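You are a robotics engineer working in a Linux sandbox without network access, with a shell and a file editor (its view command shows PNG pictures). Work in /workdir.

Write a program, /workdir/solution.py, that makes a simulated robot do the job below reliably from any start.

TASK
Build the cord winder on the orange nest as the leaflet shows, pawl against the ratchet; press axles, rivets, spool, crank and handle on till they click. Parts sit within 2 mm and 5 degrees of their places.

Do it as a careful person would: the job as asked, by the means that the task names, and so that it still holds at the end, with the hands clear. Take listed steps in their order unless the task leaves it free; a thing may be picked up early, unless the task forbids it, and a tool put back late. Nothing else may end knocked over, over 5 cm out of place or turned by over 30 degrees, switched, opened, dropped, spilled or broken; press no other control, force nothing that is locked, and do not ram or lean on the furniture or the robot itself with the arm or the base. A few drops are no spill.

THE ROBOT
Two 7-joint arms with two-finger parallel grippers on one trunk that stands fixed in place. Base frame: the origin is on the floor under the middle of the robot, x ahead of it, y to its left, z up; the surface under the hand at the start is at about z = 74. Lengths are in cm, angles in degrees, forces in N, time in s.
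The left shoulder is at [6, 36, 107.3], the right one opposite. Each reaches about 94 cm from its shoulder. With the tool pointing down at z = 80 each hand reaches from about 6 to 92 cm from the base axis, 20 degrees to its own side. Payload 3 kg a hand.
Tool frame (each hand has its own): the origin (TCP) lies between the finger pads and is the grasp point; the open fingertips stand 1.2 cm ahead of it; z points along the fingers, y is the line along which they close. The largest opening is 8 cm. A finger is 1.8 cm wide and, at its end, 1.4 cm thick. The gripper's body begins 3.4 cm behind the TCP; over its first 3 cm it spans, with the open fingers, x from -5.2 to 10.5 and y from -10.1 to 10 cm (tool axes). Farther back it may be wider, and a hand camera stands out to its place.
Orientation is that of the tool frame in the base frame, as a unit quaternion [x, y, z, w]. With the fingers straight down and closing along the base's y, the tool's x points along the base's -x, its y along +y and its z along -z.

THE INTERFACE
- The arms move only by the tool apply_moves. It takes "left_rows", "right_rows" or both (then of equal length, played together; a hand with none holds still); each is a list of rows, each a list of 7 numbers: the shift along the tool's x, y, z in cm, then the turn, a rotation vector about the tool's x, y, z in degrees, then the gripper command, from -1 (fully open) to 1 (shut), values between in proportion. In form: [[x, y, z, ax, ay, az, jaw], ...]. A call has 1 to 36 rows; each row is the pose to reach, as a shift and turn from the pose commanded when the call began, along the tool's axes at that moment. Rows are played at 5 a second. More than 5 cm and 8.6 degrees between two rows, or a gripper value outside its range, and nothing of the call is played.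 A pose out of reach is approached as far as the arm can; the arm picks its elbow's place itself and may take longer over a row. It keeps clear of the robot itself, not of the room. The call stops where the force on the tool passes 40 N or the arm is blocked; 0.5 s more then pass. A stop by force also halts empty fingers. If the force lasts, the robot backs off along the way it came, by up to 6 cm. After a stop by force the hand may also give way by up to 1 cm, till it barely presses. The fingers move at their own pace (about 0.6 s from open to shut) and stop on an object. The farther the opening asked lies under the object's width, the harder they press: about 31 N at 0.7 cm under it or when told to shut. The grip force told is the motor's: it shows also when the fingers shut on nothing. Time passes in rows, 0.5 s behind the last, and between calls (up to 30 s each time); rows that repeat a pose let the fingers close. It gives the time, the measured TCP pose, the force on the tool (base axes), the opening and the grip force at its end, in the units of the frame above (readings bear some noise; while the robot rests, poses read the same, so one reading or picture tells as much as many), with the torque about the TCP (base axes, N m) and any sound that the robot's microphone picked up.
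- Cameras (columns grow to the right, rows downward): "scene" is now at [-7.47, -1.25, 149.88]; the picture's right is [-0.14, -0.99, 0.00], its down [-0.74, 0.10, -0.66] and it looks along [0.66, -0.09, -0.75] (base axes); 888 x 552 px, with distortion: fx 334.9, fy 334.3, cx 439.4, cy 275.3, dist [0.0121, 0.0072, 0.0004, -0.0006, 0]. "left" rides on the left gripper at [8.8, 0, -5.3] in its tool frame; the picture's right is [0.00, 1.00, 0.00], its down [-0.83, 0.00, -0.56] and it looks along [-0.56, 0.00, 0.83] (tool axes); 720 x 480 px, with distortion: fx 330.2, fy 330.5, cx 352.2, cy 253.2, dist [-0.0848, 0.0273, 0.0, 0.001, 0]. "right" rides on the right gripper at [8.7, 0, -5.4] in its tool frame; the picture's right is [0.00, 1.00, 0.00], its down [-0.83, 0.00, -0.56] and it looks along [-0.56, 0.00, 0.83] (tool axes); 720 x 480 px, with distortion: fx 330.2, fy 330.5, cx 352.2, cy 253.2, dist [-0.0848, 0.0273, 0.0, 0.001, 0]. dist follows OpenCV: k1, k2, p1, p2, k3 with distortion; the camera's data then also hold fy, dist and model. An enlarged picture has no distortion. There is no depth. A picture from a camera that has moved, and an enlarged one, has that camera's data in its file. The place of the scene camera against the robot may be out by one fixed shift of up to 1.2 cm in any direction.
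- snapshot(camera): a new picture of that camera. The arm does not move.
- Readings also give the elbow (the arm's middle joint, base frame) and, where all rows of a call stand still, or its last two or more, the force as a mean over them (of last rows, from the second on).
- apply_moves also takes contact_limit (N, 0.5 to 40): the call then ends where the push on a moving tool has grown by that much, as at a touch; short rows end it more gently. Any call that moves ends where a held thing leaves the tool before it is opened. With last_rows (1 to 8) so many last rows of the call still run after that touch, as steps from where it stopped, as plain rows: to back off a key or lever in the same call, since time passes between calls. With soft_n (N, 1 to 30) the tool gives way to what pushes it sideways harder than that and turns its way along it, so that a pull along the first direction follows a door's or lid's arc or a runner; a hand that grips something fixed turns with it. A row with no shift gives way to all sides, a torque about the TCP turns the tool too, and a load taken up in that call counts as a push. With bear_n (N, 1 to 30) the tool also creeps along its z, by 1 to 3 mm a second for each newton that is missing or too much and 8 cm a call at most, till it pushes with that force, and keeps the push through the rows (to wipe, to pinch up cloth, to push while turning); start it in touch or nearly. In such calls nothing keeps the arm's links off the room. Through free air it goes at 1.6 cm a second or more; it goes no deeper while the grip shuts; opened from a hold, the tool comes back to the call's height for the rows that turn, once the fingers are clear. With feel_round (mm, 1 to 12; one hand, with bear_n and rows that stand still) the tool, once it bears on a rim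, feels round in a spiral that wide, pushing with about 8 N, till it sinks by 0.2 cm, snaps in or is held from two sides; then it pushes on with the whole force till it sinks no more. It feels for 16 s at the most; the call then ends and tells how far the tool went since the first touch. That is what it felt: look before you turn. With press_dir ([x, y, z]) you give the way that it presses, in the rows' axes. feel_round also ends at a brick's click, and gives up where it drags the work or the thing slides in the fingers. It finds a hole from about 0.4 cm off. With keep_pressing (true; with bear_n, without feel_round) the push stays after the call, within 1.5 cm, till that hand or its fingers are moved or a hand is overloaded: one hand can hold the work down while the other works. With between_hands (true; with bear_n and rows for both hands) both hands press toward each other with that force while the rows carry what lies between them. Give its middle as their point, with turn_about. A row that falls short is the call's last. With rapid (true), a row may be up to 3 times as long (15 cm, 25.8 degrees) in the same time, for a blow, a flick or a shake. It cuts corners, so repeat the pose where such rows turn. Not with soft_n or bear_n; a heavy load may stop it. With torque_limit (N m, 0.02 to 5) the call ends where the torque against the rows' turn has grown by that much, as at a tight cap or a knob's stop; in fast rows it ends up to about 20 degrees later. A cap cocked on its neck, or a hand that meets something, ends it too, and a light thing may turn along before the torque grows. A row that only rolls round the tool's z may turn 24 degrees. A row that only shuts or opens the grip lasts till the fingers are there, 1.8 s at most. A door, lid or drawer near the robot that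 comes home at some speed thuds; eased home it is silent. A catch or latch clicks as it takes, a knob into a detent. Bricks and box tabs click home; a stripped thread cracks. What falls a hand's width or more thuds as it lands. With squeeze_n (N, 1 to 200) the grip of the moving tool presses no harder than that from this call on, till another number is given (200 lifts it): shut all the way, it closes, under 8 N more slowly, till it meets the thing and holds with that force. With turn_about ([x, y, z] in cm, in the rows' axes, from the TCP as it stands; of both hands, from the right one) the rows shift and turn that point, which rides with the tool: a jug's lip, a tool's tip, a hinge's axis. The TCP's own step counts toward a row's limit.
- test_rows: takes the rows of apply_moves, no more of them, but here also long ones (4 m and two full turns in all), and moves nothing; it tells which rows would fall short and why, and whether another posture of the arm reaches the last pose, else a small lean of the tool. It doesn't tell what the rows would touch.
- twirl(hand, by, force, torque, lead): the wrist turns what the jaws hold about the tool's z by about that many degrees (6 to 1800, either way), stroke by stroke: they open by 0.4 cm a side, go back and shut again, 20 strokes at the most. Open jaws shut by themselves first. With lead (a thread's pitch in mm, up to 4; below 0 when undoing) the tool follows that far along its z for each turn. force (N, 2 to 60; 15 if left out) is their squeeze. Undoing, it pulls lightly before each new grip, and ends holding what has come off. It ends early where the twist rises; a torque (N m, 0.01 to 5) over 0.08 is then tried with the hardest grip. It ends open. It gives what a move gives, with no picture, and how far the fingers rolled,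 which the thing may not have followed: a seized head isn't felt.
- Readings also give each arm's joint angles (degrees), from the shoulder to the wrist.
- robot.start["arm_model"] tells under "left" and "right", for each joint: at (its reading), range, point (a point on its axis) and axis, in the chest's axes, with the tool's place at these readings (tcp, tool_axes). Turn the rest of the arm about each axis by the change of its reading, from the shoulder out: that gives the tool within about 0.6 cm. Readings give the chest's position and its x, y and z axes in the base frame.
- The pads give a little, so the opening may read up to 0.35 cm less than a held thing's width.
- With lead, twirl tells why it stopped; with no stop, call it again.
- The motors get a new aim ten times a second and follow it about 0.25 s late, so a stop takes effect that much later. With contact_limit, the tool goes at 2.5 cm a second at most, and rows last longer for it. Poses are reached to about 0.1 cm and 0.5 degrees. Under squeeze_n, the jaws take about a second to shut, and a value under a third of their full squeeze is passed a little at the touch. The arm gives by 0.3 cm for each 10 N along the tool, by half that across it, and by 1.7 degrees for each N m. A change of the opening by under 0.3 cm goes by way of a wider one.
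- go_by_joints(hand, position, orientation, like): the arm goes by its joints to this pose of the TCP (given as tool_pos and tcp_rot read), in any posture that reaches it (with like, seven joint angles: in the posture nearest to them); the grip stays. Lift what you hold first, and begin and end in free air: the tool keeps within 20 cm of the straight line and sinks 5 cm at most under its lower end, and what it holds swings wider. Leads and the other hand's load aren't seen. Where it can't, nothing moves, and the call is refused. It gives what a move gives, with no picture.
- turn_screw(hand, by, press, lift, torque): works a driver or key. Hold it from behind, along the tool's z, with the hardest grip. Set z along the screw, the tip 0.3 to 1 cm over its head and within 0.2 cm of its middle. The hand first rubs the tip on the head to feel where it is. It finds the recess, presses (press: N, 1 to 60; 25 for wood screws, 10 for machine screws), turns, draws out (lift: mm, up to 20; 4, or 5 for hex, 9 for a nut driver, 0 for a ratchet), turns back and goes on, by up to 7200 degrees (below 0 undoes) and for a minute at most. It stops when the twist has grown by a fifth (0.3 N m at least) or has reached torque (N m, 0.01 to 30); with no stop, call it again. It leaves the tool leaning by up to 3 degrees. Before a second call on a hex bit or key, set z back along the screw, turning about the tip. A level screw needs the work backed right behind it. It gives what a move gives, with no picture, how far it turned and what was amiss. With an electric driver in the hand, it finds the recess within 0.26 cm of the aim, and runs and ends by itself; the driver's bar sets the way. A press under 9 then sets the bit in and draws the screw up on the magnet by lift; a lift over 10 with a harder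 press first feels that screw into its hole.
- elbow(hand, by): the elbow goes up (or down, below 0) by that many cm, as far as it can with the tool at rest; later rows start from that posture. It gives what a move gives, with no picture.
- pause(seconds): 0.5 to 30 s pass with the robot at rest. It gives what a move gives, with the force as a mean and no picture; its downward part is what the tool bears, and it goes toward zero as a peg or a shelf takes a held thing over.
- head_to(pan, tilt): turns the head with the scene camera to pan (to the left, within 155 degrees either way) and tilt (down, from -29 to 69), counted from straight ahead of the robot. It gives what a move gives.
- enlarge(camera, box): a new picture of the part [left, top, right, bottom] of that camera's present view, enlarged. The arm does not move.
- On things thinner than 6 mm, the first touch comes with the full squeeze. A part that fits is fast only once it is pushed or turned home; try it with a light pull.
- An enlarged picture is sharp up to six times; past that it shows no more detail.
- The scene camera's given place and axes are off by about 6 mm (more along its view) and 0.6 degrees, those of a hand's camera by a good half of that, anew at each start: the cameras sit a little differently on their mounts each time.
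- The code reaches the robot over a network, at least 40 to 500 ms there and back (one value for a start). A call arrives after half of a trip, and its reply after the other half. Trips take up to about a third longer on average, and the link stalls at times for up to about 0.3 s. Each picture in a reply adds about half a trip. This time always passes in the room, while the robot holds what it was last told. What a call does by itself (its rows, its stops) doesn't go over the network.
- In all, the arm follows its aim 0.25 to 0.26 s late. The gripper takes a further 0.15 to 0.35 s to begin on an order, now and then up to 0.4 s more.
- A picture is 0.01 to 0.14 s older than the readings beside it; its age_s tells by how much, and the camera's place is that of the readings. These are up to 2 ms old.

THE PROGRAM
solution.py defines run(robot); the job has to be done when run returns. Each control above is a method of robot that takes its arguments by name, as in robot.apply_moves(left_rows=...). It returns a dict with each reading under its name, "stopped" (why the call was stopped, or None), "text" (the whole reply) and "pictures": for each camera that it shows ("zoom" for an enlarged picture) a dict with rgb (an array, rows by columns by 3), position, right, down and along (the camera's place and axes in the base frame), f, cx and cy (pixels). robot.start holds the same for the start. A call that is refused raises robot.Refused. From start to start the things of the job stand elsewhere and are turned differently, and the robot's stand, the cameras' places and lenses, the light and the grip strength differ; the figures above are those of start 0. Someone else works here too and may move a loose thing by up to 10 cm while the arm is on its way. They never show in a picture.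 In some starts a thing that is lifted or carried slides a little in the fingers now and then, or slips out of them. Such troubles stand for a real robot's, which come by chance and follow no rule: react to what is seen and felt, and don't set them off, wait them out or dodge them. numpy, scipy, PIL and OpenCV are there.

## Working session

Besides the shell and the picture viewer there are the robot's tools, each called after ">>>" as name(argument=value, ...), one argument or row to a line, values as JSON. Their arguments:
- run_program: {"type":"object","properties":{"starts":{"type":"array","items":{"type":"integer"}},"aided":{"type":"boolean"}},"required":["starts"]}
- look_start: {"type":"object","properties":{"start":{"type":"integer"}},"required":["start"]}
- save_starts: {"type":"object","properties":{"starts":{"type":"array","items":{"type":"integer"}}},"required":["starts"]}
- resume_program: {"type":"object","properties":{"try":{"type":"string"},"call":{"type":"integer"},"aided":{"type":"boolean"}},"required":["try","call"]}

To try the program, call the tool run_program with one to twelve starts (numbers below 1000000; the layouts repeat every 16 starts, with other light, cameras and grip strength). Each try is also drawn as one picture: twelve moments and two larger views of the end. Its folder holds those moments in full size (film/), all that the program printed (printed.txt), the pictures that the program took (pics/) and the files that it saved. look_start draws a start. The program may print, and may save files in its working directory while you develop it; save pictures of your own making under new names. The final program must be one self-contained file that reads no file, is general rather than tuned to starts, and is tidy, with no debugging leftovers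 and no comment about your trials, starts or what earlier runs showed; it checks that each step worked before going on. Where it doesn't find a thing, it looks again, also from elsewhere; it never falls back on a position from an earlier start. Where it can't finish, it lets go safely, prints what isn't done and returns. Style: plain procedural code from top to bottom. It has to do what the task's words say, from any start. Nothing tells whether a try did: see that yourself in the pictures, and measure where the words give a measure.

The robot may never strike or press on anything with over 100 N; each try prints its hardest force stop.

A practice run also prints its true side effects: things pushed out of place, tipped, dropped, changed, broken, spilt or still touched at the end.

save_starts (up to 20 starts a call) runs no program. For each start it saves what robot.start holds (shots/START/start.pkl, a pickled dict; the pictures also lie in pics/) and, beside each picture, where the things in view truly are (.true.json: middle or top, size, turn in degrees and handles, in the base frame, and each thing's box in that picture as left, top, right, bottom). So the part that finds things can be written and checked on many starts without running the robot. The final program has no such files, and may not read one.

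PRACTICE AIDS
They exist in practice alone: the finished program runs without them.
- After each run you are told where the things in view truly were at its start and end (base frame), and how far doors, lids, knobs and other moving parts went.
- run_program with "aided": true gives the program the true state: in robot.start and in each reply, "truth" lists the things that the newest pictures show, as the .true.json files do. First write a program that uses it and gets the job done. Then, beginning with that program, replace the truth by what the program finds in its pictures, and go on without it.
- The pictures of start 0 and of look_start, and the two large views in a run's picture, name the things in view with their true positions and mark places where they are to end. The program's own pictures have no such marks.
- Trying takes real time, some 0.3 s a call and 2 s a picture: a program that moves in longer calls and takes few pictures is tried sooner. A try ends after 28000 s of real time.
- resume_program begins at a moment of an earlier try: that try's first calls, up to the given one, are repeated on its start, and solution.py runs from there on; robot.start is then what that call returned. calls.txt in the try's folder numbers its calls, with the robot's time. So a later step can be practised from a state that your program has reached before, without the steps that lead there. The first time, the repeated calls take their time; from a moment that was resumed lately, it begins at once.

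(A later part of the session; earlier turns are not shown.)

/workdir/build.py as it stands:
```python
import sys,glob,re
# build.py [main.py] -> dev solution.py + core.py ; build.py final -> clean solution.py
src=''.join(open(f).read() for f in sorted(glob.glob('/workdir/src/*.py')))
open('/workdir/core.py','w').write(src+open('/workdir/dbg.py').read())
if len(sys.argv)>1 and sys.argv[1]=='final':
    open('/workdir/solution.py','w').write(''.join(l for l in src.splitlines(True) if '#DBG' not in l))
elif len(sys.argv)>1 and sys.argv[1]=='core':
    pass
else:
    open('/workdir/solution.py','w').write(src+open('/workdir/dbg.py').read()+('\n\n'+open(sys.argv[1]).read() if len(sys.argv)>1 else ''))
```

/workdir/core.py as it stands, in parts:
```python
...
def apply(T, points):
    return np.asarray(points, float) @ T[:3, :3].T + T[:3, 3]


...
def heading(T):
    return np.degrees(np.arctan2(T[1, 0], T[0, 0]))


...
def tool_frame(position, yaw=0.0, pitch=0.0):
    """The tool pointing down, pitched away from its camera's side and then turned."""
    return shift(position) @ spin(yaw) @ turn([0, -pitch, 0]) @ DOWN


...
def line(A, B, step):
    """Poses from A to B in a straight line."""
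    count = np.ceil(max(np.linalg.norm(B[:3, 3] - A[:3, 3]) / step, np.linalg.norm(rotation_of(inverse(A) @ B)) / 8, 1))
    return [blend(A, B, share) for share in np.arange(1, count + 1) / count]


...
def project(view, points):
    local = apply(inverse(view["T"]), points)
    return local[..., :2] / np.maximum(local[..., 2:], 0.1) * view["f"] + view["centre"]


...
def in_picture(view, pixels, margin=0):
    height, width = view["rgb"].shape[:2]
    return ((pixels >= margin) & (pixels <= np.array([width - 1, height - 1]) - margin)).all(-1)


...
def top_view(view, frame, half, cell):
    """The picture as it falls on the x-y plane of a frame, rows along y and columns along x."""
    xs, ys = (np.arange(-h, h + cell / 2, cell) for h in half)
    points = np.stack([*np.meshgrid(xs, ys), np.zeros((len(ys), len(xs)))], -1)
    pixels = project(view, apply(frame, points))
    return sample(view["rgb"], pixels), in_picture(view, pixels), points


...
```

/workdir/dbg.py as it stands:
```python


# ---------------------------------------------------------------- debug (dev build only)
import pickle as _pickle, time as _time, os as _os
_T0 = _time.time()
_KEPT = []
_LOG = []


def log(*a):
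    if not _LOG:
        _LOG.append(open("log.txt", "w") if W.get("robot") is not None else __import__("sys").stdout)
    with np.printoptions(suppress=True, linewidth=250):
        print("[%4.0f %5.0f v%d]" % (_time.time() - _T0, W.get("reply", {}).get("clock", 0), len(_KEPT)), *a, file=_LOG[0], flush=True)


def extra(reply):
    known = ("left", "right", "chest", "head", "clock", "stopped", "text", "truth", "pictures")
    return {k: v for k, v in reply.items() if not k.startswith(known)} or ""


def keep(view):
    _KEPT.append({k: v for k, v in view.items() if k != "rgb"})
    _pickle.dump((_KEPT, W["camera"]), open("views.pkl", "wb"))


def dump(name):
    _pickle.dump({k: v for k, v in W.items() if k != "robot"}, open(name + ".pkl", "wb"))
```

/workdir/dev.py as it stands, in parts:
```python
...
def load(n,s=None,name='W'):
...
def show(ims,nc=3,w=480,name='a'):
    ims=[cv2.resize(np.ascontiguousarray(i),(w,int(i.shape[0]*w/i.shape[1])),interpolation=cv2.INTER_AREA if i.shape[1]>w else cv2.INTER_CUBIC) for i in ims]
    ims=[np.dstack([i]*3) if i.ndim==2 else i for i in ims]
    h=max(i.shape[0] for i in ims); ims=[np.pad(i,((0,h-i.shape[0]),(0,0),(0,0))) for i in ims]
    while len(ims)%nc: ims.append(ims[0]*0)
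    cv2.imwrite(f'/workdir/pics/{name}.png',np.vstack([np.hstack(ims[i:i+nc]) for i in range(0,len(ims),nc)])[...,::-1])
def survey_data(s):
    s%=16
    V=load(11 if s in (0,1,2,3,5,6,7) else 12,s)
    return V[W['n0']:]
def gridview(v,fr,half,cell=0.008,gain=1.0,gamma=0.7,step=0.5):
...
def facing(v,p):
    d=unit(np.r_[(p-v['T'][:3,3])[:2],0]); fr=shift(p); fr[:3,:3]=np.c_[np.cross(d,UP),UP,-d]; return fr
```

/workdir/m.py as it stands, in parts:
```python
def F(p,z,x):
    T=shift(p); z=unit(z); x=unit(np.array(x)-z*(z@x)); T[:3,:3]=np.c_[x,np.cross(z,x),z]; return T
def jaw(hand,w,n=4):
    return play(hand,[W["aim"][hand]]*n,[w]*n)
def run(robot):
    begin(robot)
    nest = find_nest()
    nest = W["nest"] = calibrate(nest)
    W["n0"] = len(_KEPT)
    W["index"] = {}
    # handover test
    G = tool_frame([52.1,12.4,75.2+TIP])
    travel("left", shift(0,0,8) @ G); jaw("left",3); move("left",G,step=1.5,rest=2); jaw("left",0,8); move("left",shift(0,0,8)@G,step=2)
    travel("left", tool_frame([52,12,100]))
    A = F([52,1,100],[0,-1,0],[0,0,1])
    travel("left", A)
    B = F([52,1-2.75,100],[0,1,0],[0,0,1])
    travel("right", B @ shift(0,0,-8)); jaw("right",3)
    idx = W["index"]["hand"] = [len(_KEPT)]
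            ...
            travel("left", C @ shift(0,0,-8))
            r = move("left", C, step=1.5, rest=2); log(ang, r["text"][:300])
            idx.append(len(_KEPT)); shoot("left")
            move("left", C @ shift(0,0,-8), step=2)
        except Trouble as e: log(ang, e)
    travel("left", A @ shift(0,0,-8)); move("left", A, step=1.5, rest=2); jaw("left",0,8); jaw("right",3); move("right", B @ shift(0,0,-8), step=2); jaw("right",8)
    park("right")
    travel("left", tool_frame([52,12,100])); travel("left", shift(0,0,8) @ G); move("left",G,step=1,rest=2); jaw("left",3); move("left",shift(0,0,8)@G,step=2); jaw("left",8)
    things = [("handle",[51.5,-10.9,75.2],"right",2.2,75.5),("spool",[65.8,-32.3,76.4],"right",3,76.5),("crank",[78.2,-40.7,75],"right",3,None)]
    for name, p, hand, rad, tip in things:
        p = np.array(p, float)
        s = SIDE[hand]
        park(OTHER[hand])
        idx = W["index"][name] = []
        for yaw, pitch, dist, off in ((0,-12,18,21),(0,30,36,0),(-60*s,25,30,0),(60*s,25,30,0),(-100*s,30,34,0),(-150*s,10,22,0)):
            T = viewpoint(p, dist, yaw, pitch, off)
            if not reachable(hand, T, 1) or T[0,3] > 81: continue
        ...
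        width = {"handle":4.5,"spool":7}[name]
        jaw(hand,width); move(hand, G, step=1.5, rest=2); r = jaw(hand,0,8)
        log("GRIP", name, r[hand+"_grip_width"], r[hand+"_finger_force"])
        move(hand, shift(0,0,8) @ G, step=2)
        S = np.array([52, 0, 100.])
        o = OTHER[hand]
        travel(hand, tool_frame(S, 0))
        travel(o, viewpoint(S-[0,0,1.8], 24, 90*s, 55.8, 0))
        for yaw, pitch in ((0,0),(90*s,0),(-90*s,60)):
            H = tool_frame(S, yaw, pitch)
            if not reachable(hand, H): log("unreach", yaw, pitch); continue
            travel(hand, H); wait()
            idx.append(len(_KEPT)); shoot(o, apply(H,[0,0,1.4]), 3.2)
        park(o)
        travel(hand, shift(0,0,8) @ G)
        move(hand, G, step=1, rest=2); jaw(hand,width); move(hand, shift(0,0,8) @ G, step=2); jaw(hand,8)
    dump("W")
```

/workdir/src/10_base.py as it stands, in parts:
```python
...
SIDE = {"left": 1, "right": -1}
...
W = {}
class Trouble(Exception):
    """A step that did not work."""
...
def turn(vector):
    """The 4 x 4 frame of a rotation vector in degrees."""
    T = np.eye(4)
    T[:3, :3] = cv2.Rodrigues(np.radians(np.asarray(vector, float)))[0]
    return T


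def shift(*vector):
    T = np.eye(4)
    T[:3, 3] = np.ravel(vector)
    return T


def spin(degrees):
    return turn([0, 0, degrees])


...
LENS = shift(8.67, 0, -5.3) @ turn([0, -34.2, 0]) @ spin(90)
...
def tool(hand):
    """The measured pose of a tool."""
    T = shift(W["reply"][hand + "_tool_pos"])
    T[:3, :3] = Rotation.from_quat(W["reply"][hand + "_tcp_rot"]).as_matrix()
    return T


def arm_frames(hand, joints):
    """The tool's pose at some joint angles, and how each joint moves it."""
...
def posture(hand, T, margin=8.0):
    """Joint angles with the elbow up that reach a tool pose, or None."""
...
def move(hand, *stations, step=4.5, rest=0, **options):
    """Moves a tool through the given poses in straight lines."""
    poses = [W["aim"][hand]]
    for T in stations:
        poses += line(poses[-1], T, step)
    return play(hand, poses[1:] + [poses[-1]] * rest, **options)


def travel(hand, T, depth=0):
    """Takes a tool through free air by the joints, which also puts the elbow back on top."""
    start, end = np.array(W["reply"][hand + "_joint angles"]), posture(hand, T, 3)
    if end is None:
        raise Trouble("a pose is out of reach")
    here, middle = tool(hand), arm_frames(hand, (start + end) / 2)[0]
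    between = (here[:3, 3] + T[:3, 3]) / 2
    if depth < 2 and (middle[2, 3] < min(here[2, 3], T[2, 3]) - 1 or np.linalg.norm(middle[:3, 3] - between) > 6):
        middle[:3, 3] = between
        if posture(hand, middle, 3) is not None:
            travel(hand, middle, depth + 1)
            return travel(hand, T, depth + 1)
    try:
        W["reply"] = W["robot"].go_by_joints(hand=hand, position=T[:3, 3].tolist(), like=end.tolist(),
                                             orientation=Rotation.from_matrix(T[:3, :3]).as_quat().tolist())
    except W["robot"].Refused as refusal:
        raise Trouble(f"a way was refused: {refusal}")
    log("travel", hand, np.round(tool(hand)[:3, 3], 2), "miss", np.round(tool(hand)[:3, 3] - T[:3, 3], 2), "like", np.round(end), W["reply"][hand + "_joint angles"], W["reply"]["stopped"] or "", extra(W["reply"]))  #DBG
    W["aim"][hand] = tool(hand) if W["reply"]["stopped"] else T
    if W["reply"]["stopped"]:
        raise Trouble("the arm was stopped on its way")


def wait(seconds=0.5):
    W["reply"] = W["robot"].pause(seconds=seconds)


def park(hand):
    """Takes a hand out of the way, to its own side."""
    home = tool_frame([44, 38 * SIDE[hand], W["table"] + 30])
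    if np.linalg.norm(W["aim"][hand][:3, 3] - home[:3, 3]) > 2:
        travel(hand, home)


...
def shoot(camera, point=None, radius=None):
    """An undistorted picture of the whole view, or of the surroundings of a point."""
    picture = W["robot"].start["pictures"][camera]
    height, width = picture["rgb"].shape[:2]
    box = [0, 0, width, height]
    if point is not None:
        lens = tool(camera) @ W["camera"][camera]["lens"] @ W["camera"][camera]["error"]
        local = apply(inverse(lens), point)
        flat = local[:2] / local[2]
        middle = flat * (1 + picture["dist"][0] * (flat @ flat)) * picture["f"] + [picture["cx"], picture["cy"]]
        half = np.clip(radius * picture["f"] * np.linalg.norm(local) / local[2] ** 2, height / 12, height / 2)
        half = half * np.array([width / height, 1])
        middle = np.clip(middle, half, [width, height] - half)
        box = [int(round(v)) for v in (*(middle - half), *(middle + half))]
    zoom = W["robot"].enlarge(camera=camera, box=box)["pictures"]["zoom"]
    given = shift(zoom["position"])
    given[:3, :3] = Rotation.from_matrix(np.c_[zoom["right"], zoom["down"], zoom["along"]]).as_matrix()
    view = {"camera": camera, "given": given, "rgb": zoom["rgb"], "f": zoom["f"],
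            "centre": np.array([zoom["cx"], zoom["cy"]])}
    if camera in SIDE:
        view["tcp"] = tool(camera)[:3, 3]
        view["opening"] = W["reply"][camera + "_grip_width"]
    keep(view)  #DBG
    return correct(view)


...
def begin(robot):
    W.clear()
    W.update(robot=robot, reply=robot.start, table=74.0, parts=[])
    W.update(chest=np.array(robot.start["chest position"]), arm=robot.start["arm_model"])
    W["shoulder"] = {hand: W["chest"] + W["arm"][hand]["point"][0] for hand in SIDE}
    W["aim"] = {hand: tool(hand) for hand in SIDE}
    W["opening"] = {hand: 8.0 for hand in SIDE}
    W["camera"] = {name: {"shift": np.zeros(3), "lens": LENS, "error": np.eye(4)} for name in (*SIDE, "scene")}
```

View /workdir/pics/a.png

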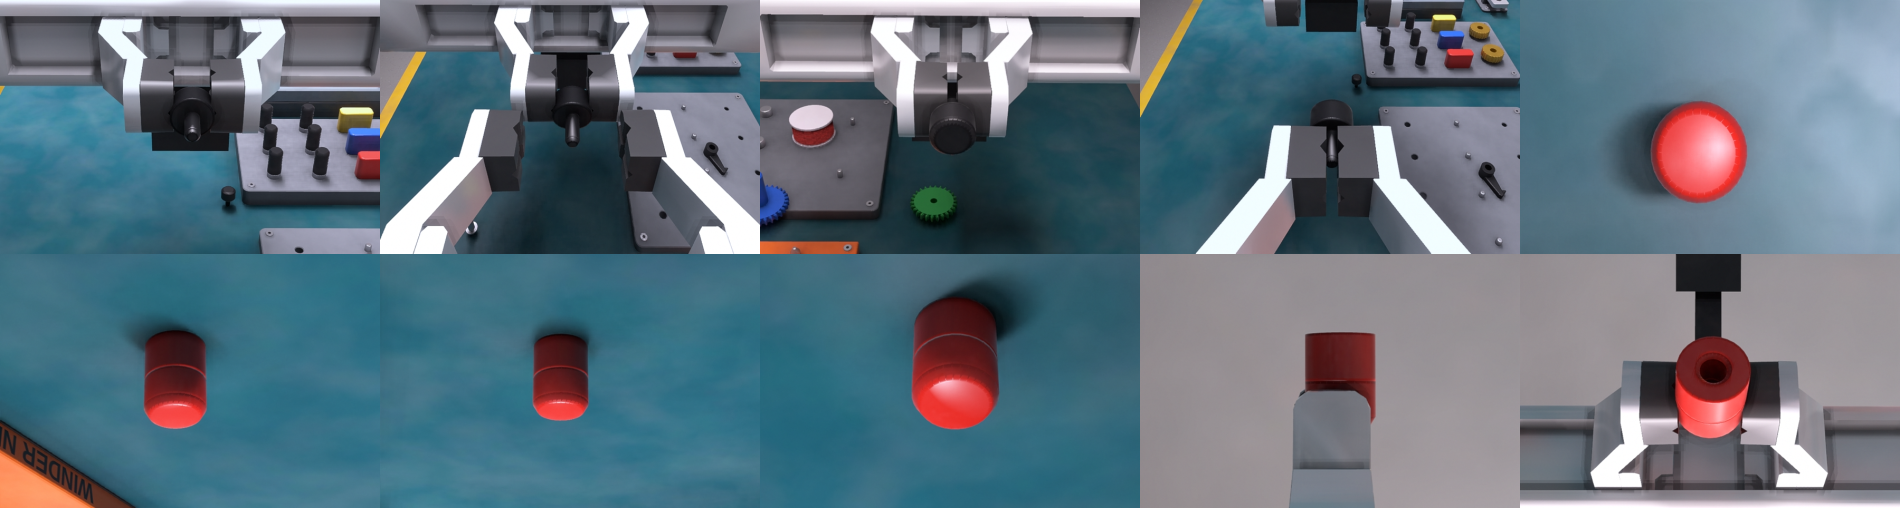

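```bash
cd /workdir; python3 - <<'EOF'
s=open('src/10_base.py').read()
a=s.index('def travel('); b=s.index('def wait(')
s=s[:a]+'''def travel(hand, T, depth=0):
    """Takes a tool through free air by the joints, which also puts the elbow back on top."""
    start, end = np.array(W["reply"][hand + "_joint angles"]), posture(hand, T, 3)
    if end is None:
        raise Trouble("a pose is out of reach")
    here, middle = tool(hand), arm_frames(hand, (start + end) / 2)[0]
    between = (here[:3, 3] + T[:3, 3]) / 2
    strays = middle[2, 3] < min(here[2, 3], T[2, 3]) - 1 or np.linalg.norm(middle[:3, 3] - between) > 6
    middle[:3, 3] = between
    can_halve = depth < 3 and posture(hand, middle, 3) is not None
    if not (strays and can_halve and depth < 2):
        try:
            W["reply"] = W["robot"].go_by_joints(hand=hand, position=T[:3, 3].tolist(), like=end.tolist(),
                                                 orientation=Rotation.from_matrix(T[:3, :3]).as_quat().tolist())
            log("travel", hand, np.round(tool(hand)[:3, 3], 2), "miss", np.round(tool(hand)[:3, 3] - T[:3, 3], 2), W["reply"][hand + "_joint angles"], W["reply"]["stopped"] or "", extra(W["reply"]))  #DBG
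            W["aim"][hand] = tool(hand) if W["reply"]["stopped"] else T
            if W["reply"]["stopped"]:
                raise Trouble("the arm was stopped on its way")
            return
        except W["robot"].Refused:
            log("REFUSED", hand, np.round(start), np.round(end), np.round(T[:3, 3], 1), depth)  #DBG
            if not can_halve:
                raise Trouble("the arm finds no way to a pose")
    travel(hand, middle, depth + 1)
    travel(hand, T, depth + 1)


'''+s[b:]
s=s.replace('''    picture = W["robot"].start["pictures"][camera]
    height, width = picture["rgb"].shape[:2]
''','''    picture = W["camera"][camera]
    height, width = picture["size"]
''').replace('picture["dist"][0]','picture["bend"]').replace('''[picture["cx"], picture["cy"]]
        half''','''picture["centre"]
        half''')
s=s.replace('''    W["camera"] = {name: {"shift": np.zeros(3), "lens": LENS, "error": np.eye(4)} for name in (*SIDE, "scene")}
''','''    W["camera"] = {name: {"shift": np.zeros(3), "lens": LENS, "error": np.eye(4), "size": picture["rgb"].shape[:2],
                          "f": picture["f"], "centre": [picture["cx"], picture["cy"]], "bend": picture["dist"][0]}
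                   for name, picture in robot.start["pictures"].items()}
    W["robot"] = Counted(robot)  #DBG
''')
open('src/10_base.py','w').write(s)
s=open('dbg.py').read()
s=s[:s.index('def dump(')]+'''class Counted:
    def __init__(s, robot, n=0):
        s.robot, s.n, s.start, s.Refused, s.truth = robot, n, robot.start, robot.Refused, robot.start.get("truth")

    def __getattr__(s, k):
        def call(**kw):
            r = getattr(s.robot, k)(**kw)
            s.n += 1
            s.truth = r.get("truth") or s.truth
            return r
        return call


def dump(name):
    log("CHECKPOINT", name, "call", W["robot"].n)
    _pickle.dump({**{k: v for k, v in W.items() if k not in ("robot", "views")}, "calls": W["robot"].n}, open(name + ".pkl", "wb"))


def restore(robot, path):
    W.clear()
    W.update(_pickle.load(open(path, "rb")))
    W["robot"] = Counted(robot, W["calls"])
'''
open('dbg.py','w').write(s)
s=open('m.py').read()
a=s.index('    # handover test'); b=s.index('    things = [')
s=s[:a]+'''    dump("calib")
    B = F([52,1-2.75,100],[0,1,0],[0,0,1]); A = F([52,1,100],[0,-1,0],[0,0,1])
    travel("right", B); jaw("right",0.6); jaw("left",2.5)
    for ang, roll, back in ((-80,0,1.0),(-90,0,1.0),(-60,-90,1.3),(-90,-90,1.3)):
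        C = A @ shift(0,0,0.2) @ turn([0,ang,0]) @ spin(roll) @ shift(0,0,-back+1)
        try:
            travel("left", C @ shift(0,0,-8))
            r = move("left", C, step=1.5, rest=2); log("NEAR", ang, roll, r["text"][-200:] if r["stopped"] else "")
            shoot("left")
            move("left", C @ shift(0,0,-8), step=2)
        except Trouble as e: log(ang, e)
    park("left"); park("right"); jaw("right",8); jaw("left",8)
'''+s[b:]
s=s.replace('("handle",[51.5,-10.9,75.2],"right",2.2,75.5),','').replace('(90*s,0),','(-90*s,0),')
open('m.py','w').write(s)
EOF
python3 build.py m.py
```

```text
(no output)
```

>>> run_program(
  starts=[9],
  aided=true,
)

```text
start 9: the program ran to its end; ended at 166 s after 101 calls; force stops 1, the hardest at 46 N; side effects: none; picture: runs/015_start9/film.png
truly, at the start (base frame, cm): white gear case middle [81.0, 1.5, 75.7], turned -90.0 degrees; clear gear cover middle [80.2, -16.2, 75.3], turned -88.0 degrees; blue drive gear middle [68.3, -22.3, 77.0], turned -88.0 degrees; green idler gear middle [53.1, -23.1, 74.6], turned -80.0 degrees; yellow ratchet gear middle [64.9, -4.0, 77.0], turned 78.0 degrees; long black pawl middle [67.9, 13.1, 75.9], turned 170.0 degrees; brass spacer middle [69.9, -10.2, 74.4], turned -130.0 degrees; brass spacer middle [73.9, -5.2, 74.4], turned -148.0 degrees; steel axle middle [77.3, 14.8, 75.7], turned 91.0 degrees; steel axle middle [43.0, 6.7, 75.7], turned 41.0 degrees; steel axle middle [67.4, 3.2, 74.4], turned 0.0 degrees; steel axle middle [73.8, -8.4, 75.7], turned 128.0 degrees; black push rivet middle [55.6, 27.4, 74.9], turned 152.0 degrees; black push rivet middle [52.1, 12.4, 74.9], turned 114.0 degrees; black push rivet middle [61.0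, 2.2, 74.9], turned -166.0 degrees; black push rivet middle [79.8, 18.1, 74.9], turned -100.0 degrees
truly, at the end (base frame, cm): white gear case middle [81.0, 1.5, 75.7], turned -90.0 degrees; clear gear cover middle [80.2, -16.2, 75.3], turned -88.0 degrees; blue drive gear middle [68.3, -22.3, 77.0], turned -88.0 degrees; green idler gear middle [53.1, -23.1, 74.6], turned -80.0 degrees; yellow ratchet gear middle [64.9, -4.0, 77.0], turned 78.0 degrees; long black pawl middle [67.9, 13.1, 75.9], turned 170.0 degrees; brass spacer middle [69.9, -10.2, 74.4], turned -130.0 degrees; brass spacer middle [73.9, -5.2, 74.4], turned -148.0 degrees; steel axle middle [77.3, 14.8, 75.7], turned 91.0 degrees; steel axle middle [43.0, 6.7, 75.7], turned 41.0 degrees; steel axle middle [67.4, 3.2, 74.4], turned 0.0 degrees; steel axle middle [73.8, -8.4, 75.7], turned 128.0 degrees; black push rivet middle [55.6, 27.4, 74.9], turned 152.0 degrees; black push rivet middle [52.1, 12.4, 74.9], turned 114.0 degrees; black push rivet middle [61.0, 2.2, 74.9], turned -166.0 degrees; black push rivet middle [79.8, 18.1, 74.9], turned -100.0 degrees
```

```bash
cd /workdir; grep -E -B1 "NEAR|REFUSED|GRIP|unreach|CHECK" runs/015_start9/log.txt | cut -c1-200;  tail -1 runs/015_start9/calls.txt; cat > t.py <<'EOF'
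from dev import *
V=load(15)
show([v['rgb'] for v in V[12:]],6,320)
print(W['index'])
EOF
python3 t.py
```

```text
[  32    54 v12] calib 43 rms mm 0.134 [-0.133 -0.201 -0.072 -0.242  0.204 -0.137 -0.084 -0.125 -0.305 -0.401 -0.039  0.034 -0.055 -0.021  0.066 -0.07 ]
[  32    54 v12] CHECKPOINT calib call 41
--
[  42    70 v12] play left 8 {} [ 52.01   1.09 100.73] miss [0.01 0.14 0.47] F [-0.5, 5.9, 10.1] w 2.45  
[  42    70 v12] NEAR -60 -90 
--
[  47    75 v13] play left 8 {} [ 52.27   0.26 104.17] miss [ 0.27 -0.54  3.87] F [-0.6, 0.0, -0.7] w 2.45 stopped in row 7 (left hand): the force on the tool passed its limit at 46 N (the readings ar
[  47    75 v13] NEAR -90 -90  hardest at 46 N
--
[  74   115 v18] play right 8 {} [ 65.8  -32.15  77.69] miss [ 0.    0.15 -0.01] F [-0.1, 0.2, 0.0] w 4.15  {'stops so far': '1, the hardest at 46 N'}
[  74   115 v18] GRIP spool 4.15 39.7
--
[ 117   164 v23] travel right [ 70.35 -27.15  89.28] miss [-0.01 -0.02  0.06] [18.5, 28.2, -7.5, 109.5, -32.9, 39.4, 97.3]  {'stops so far': '1, the hardest at 46 N'}
[ 118   165 v24] CHECKPOINT W call 101
101 165.6 s enlarge
{'spool': [14, 15, 16, 17, 18, 19, 20], 'crank': [21, 22, 23]}
```

View /workdir/pics/a.png

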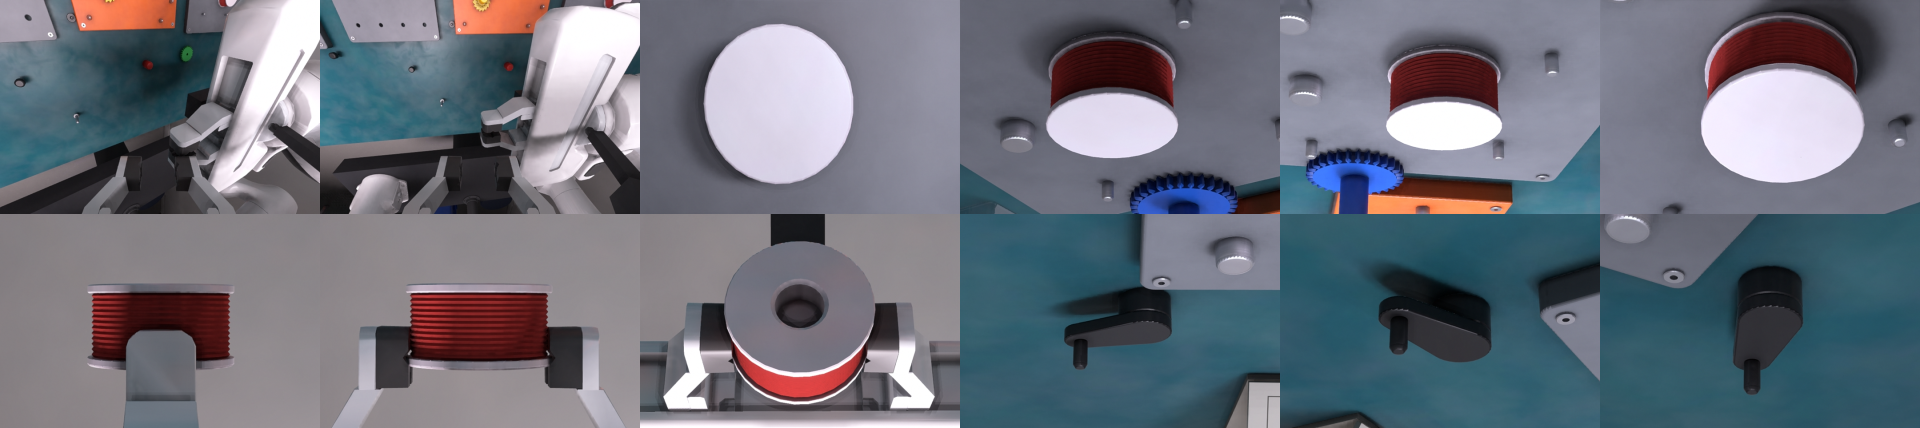

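```bash
cd /workdir
cat > t.py <<'EOF'
from dev import *
V=load(14); ims=[]
v=V[20]; ims.append(gridview(v,facing(v,np.array([52,0,98.6])),(2,2),4/500,1.5))
v=V[17]; ims.append(gridview(v,facing(v,np.array([51.7,-10.9,75])),(2.5,2.5),5/500,1.5))
V=load(15)
for i in (18,19): v=V[i]; ims.append(gridview(v,facing(v,np.array([52,0,98.6])),(2.5,2.5),5/500,1.5))
for i in (21,22,23): v=V[i]; ims.append(gridview(v,shift(78.2,-40.7,75.6)@spin(-90),(3,3),6/500,2.5))
V=survey_data(1); p=np.array([59+13.8,1.5-31,75.])
v=min(V,key=lambda v:np.linalg.norm(v['T'][:2,3]-p[:2])+100*(not in_picture(v,project(v,p),20))); print(v['T'][:3,3]-p)
ims.append(gridview(v,shift(p)@spin(-90),(3,3),6/500,1.5))
show(ims,4,501)
EOF
python3 t.py
```

```text
[ 5.176 -1.225 28.956]
```

View /workdir/pics/a.png

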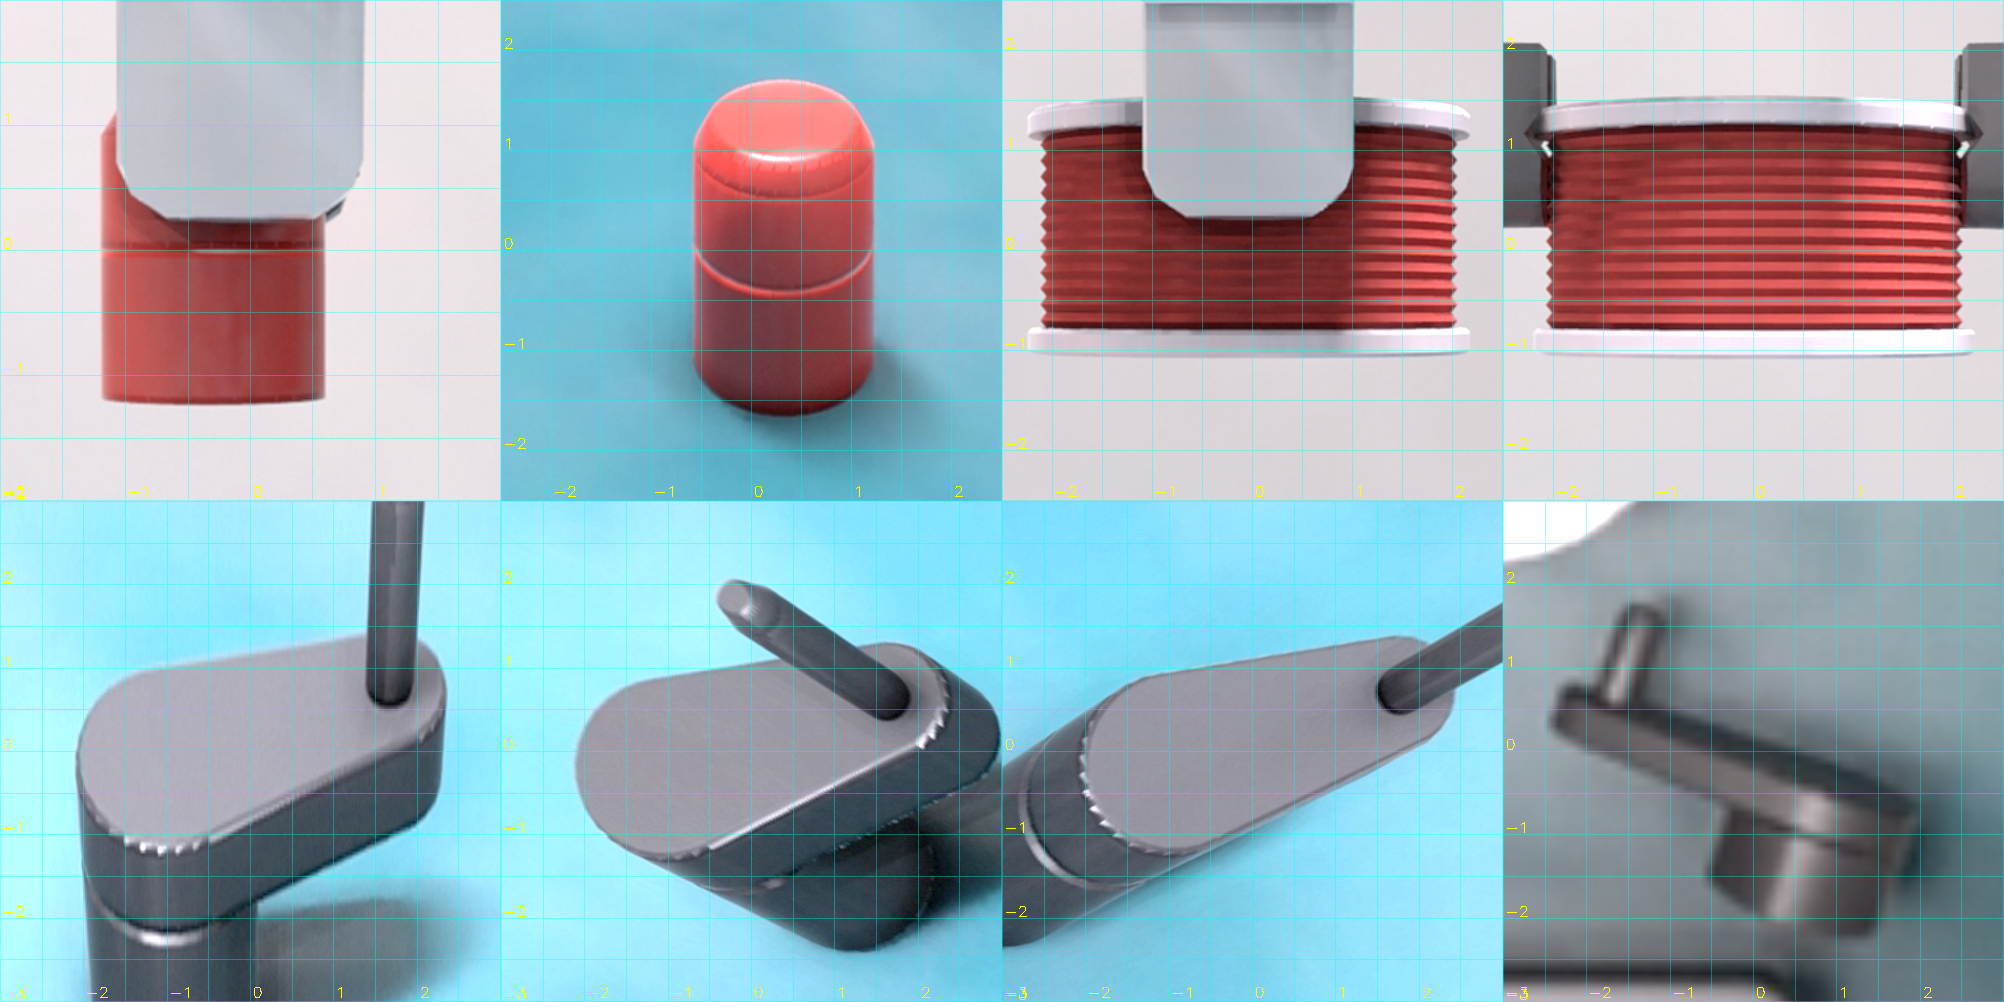

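```bash
cd /workdir
cat > t.py <<'EOF'
from dev import *
acc=[]
for s in range(16):
    V=survey_data(s); n=W['nest']; best=None
    for v in V:
        rgb,seen,pts=top_view(v,n@shift(-5,3,0),(42,12),0.045)
        P=apply(n@shift(-5,3,0),pts); px=project(v,P)
        d=P-v['T'][:3,3]; sc=np.hypot(d[...,0],d[...,1])
        sc[~seen|(px[...,1]>335)]=1e3
        if best is None: best=sc; out=rgb
        else: m=sc<best; out[m]=rgb[m]; best=np.minimum(sc,best)
    acc.append(out); print(s,n[:3,3],round(heading(n),2),end='; ')
m=np.median(acc,0).astype(np.uint8)[::-1].copy()
ov=m.copy()
for x in range(-47,38):
    c=int(round((x+47)/0.045)); cv2.line(ov,(c,0),(c,600),(0,255,255),1)
    if x%2==0: cv2.putText(m,str(x),(c+1,528),0,0.4,(255,255,0),1)
for y in range(-9,16):
    r=int(round((15-y)/0.045)); cv2.line(ov,(0,r),(2000,r),(0,255,255),1)
    if y%2==0: cv2.putText(m,str(y),(1835,r-1),0,0.4,(255,255,0),1)
m=cv2.addWeighted(m,0.8,ov,0.2,0)
V=load(13)
v=V[33]; a=gridview(v,facing(v,apply(W['nest'],[-20.4,2.6,0])),(1.2,1.2),2.4/465)
V=load(15)
v=V[16]; b=gridview(v,facing(v,apply(W['nest'],[28.2,7.8,0])),(1.5,1.5),3/465)
v=V[16]; c=gridview(v,facing(v,apply(W['nest'],[26.5,-2,0])),(1.5,1.5),3/465)
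v=V[1]; d=gridview(v,facing(v,apply(W['nest'],[8.4,0,0])),(1.5,1.5),3/465)
row=np.hstack([x[:466,:466] for x in (a,b,c,d)])
cv2.imwrite('pics/a.png',np.vstack([m[:,:1864],row])[...,::-1])
EOF
python3 t.py
```

```text
0 [59.022 -3.491 75.266] -90.03; 1 [59.007  1.466 75.218] -90.07; 2 [63.96   1.508 75.23 ] -90.01; 3 [58.99  -3.496 75.209] -89.91; 4 [69.004 -8.495 75.202] -89.95; 5 [64.011  1.521 75.238] -89.65; 6 [64.006 -8.502 75.222] -89.92; 7 [59.044 -8.509 75.254] -89.68; 8 [64.018 -3.493 75.206] -89.99; 9 [63.994 -8.486 75.233] -90.13; 10 [64.031  1.502 75.232] -90.0; 11 [68.986 -8.459 75.245] -89.81; 12 [58.983  1.499 75.225] -89.69; 13 [69.004 -3.512 75.253] -90.11; 14 [59.027  1.503 75.195] -90.17; 15 [58.977  1.486 75.248] -89.71; 
```

View /workdir/pics/a.png

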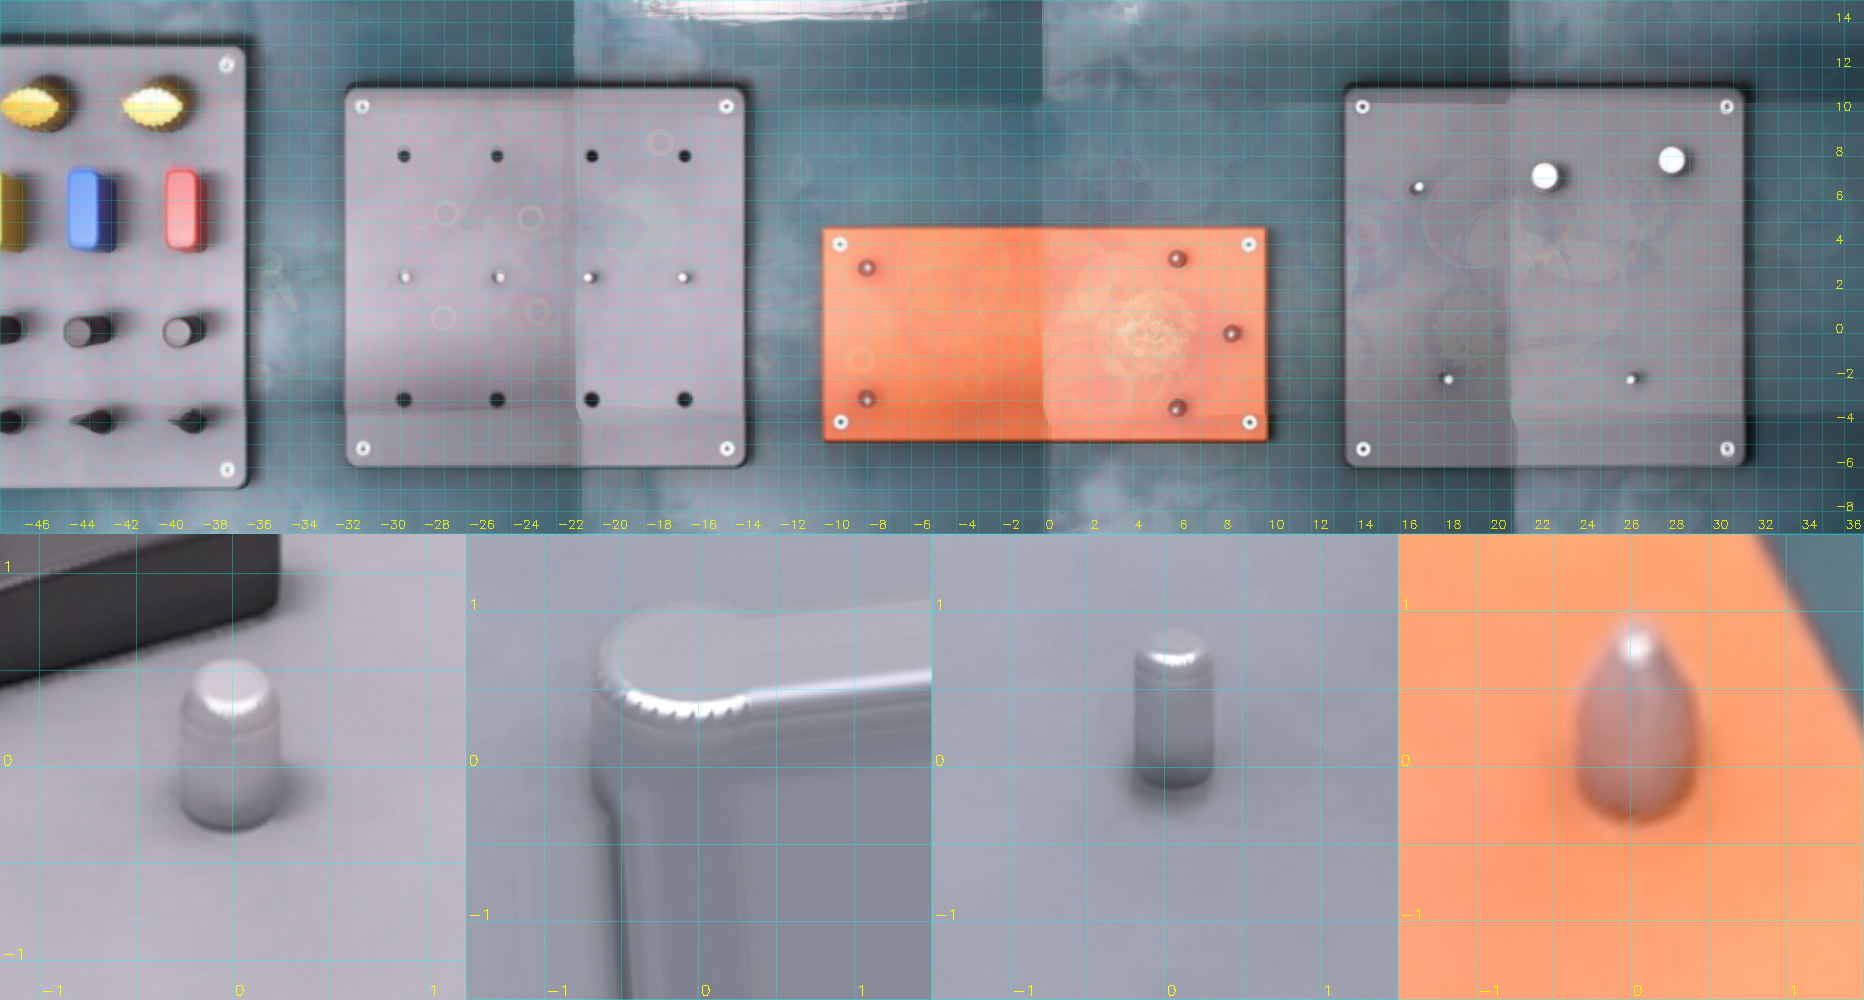

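```bash
cd /workdir
cat > t.py <<'EOF'
from dev import *
def leaf(views):
    n=W['nest']; fr=n@shift(0,24,-1.2)
    pts=[]
    for v in views:
        rgb,seen,P=top_view(v,fr,(30,5),0.1)
        r,g,b=rgb.astype(float).transpose(2,0,1)
        white=(r>0.95*b)&(r>90)&seen&(project(v,apply(fr,P))[...,1]<335)
        ok=(white[-20:].mean(0)>0.6)
        run=np.cumsum(~white[::-1],0)[::-1]
        for c in np.nonzero(ok)[0][::3]:
            rr=np.nonzero(run[:,c]<12)[0][0]+11; pts.append(P[rr,c,:2])
    return np.array(pts)
for s in (0,3,10):
    V=survey_data(s); n=W['nest']
    vs=[V[i] for i in (2,10)]+[load(11 if s<8 else 12,s)[1]]
    best=[]
    for lam in np.arange(5,40,1.):
      for y0 in np.arange(22,26,0.25):
        for yaw in {0:[0],3:[4,4.5],10:[0.5,1]}[s]:
          fr=n@shift(0,y0,-1.2)@spin(yaw)@turn([90-lam,0,0])@shift(0,5,0)
          a=[top_view(v,fr,(9,3.5),0.1) for v in vs]
          sc=0
          for i,j in ((0,1),(0,2),(1,2)):
            m=a[i][1]&a[j][1]
            if m.sum()>500: sc+=np.corrcoef(a[i][0][...,1][m],a[j][0][...,1][m])[0,1]
          best.append((round(sc,3),lam,y0,yaw))
    print(s,sorted(best)[-3:])
V=load(13); ims=[]
def box(x0,x1,y0,y1,z0,z1): return np.array([[x,y,z] for x in (x0,x1) for y in (y0,y1) for z in (z0,z1)])
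for i,H in ((18,tool_frame([52,0,100])),(20,tool_frame([52,0,100],60)),(22,tool_frame([52,0,100],-90,45))):
    v=V[i]; im=cv2.resize(v['rgb'],None,fx=2,fy=2,interpolation=cv2.INTER_CUBIC)
    for B in (box(-2.2,2.2,-10.1,10.1,-6.4,-3.4),box(-3.3,3.3,-10.1,10.1,-13,-6.4),box(-5.2,-2.5,-1.6,1.6,-8,-3.4),box(6,10.5,-2.2,2.2,-8.5,-3.4),box(-.9,.9,.3,1.7,-.9,1.2),box(-1.05,1.05,.3,2.95,-3.4,-1.9)):
        p=project(v,apply(H,B))*2+.5
        for a in range(8):
            for b in (1,2,4):
                if not a&b: cv2.line(im,tuple(map(int,p[a])),tuple(map(int,p[a|b])),(255,0,0),1)
    ims.append(im[::-1,::-1][:540,330:1130])
show(ims,3,660)
EOF
python3 t.py
```

```text
0 [(np.float64(2.164), np.float64(26.0), np.float64(24.25), 0), (np.float64(2.168), np.float64(28.0), np.float64(24.0), 0), (np.float64(2.169), np.float64(29.0), np.float64(24.0), 0)]
3 [(np.float64(1.756), np.float64(32.0), np.float64(22.5), 4), (np.float64(1.757), np.float64(33.0), np.float64(22.5), 4.5), (np.float64(1.758), np.float64(32.0), np.float64(22.5), 4.5)]
10 [(np.float64(2.358), np.float64(28.0), np.float64(22.0), 1), (np.float64(2.36), np.float64(29.0), np.float64(22.0), 0.5), (np.float64(2.363), np.float64(29.0), np.float64(22.0), 1)]
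```

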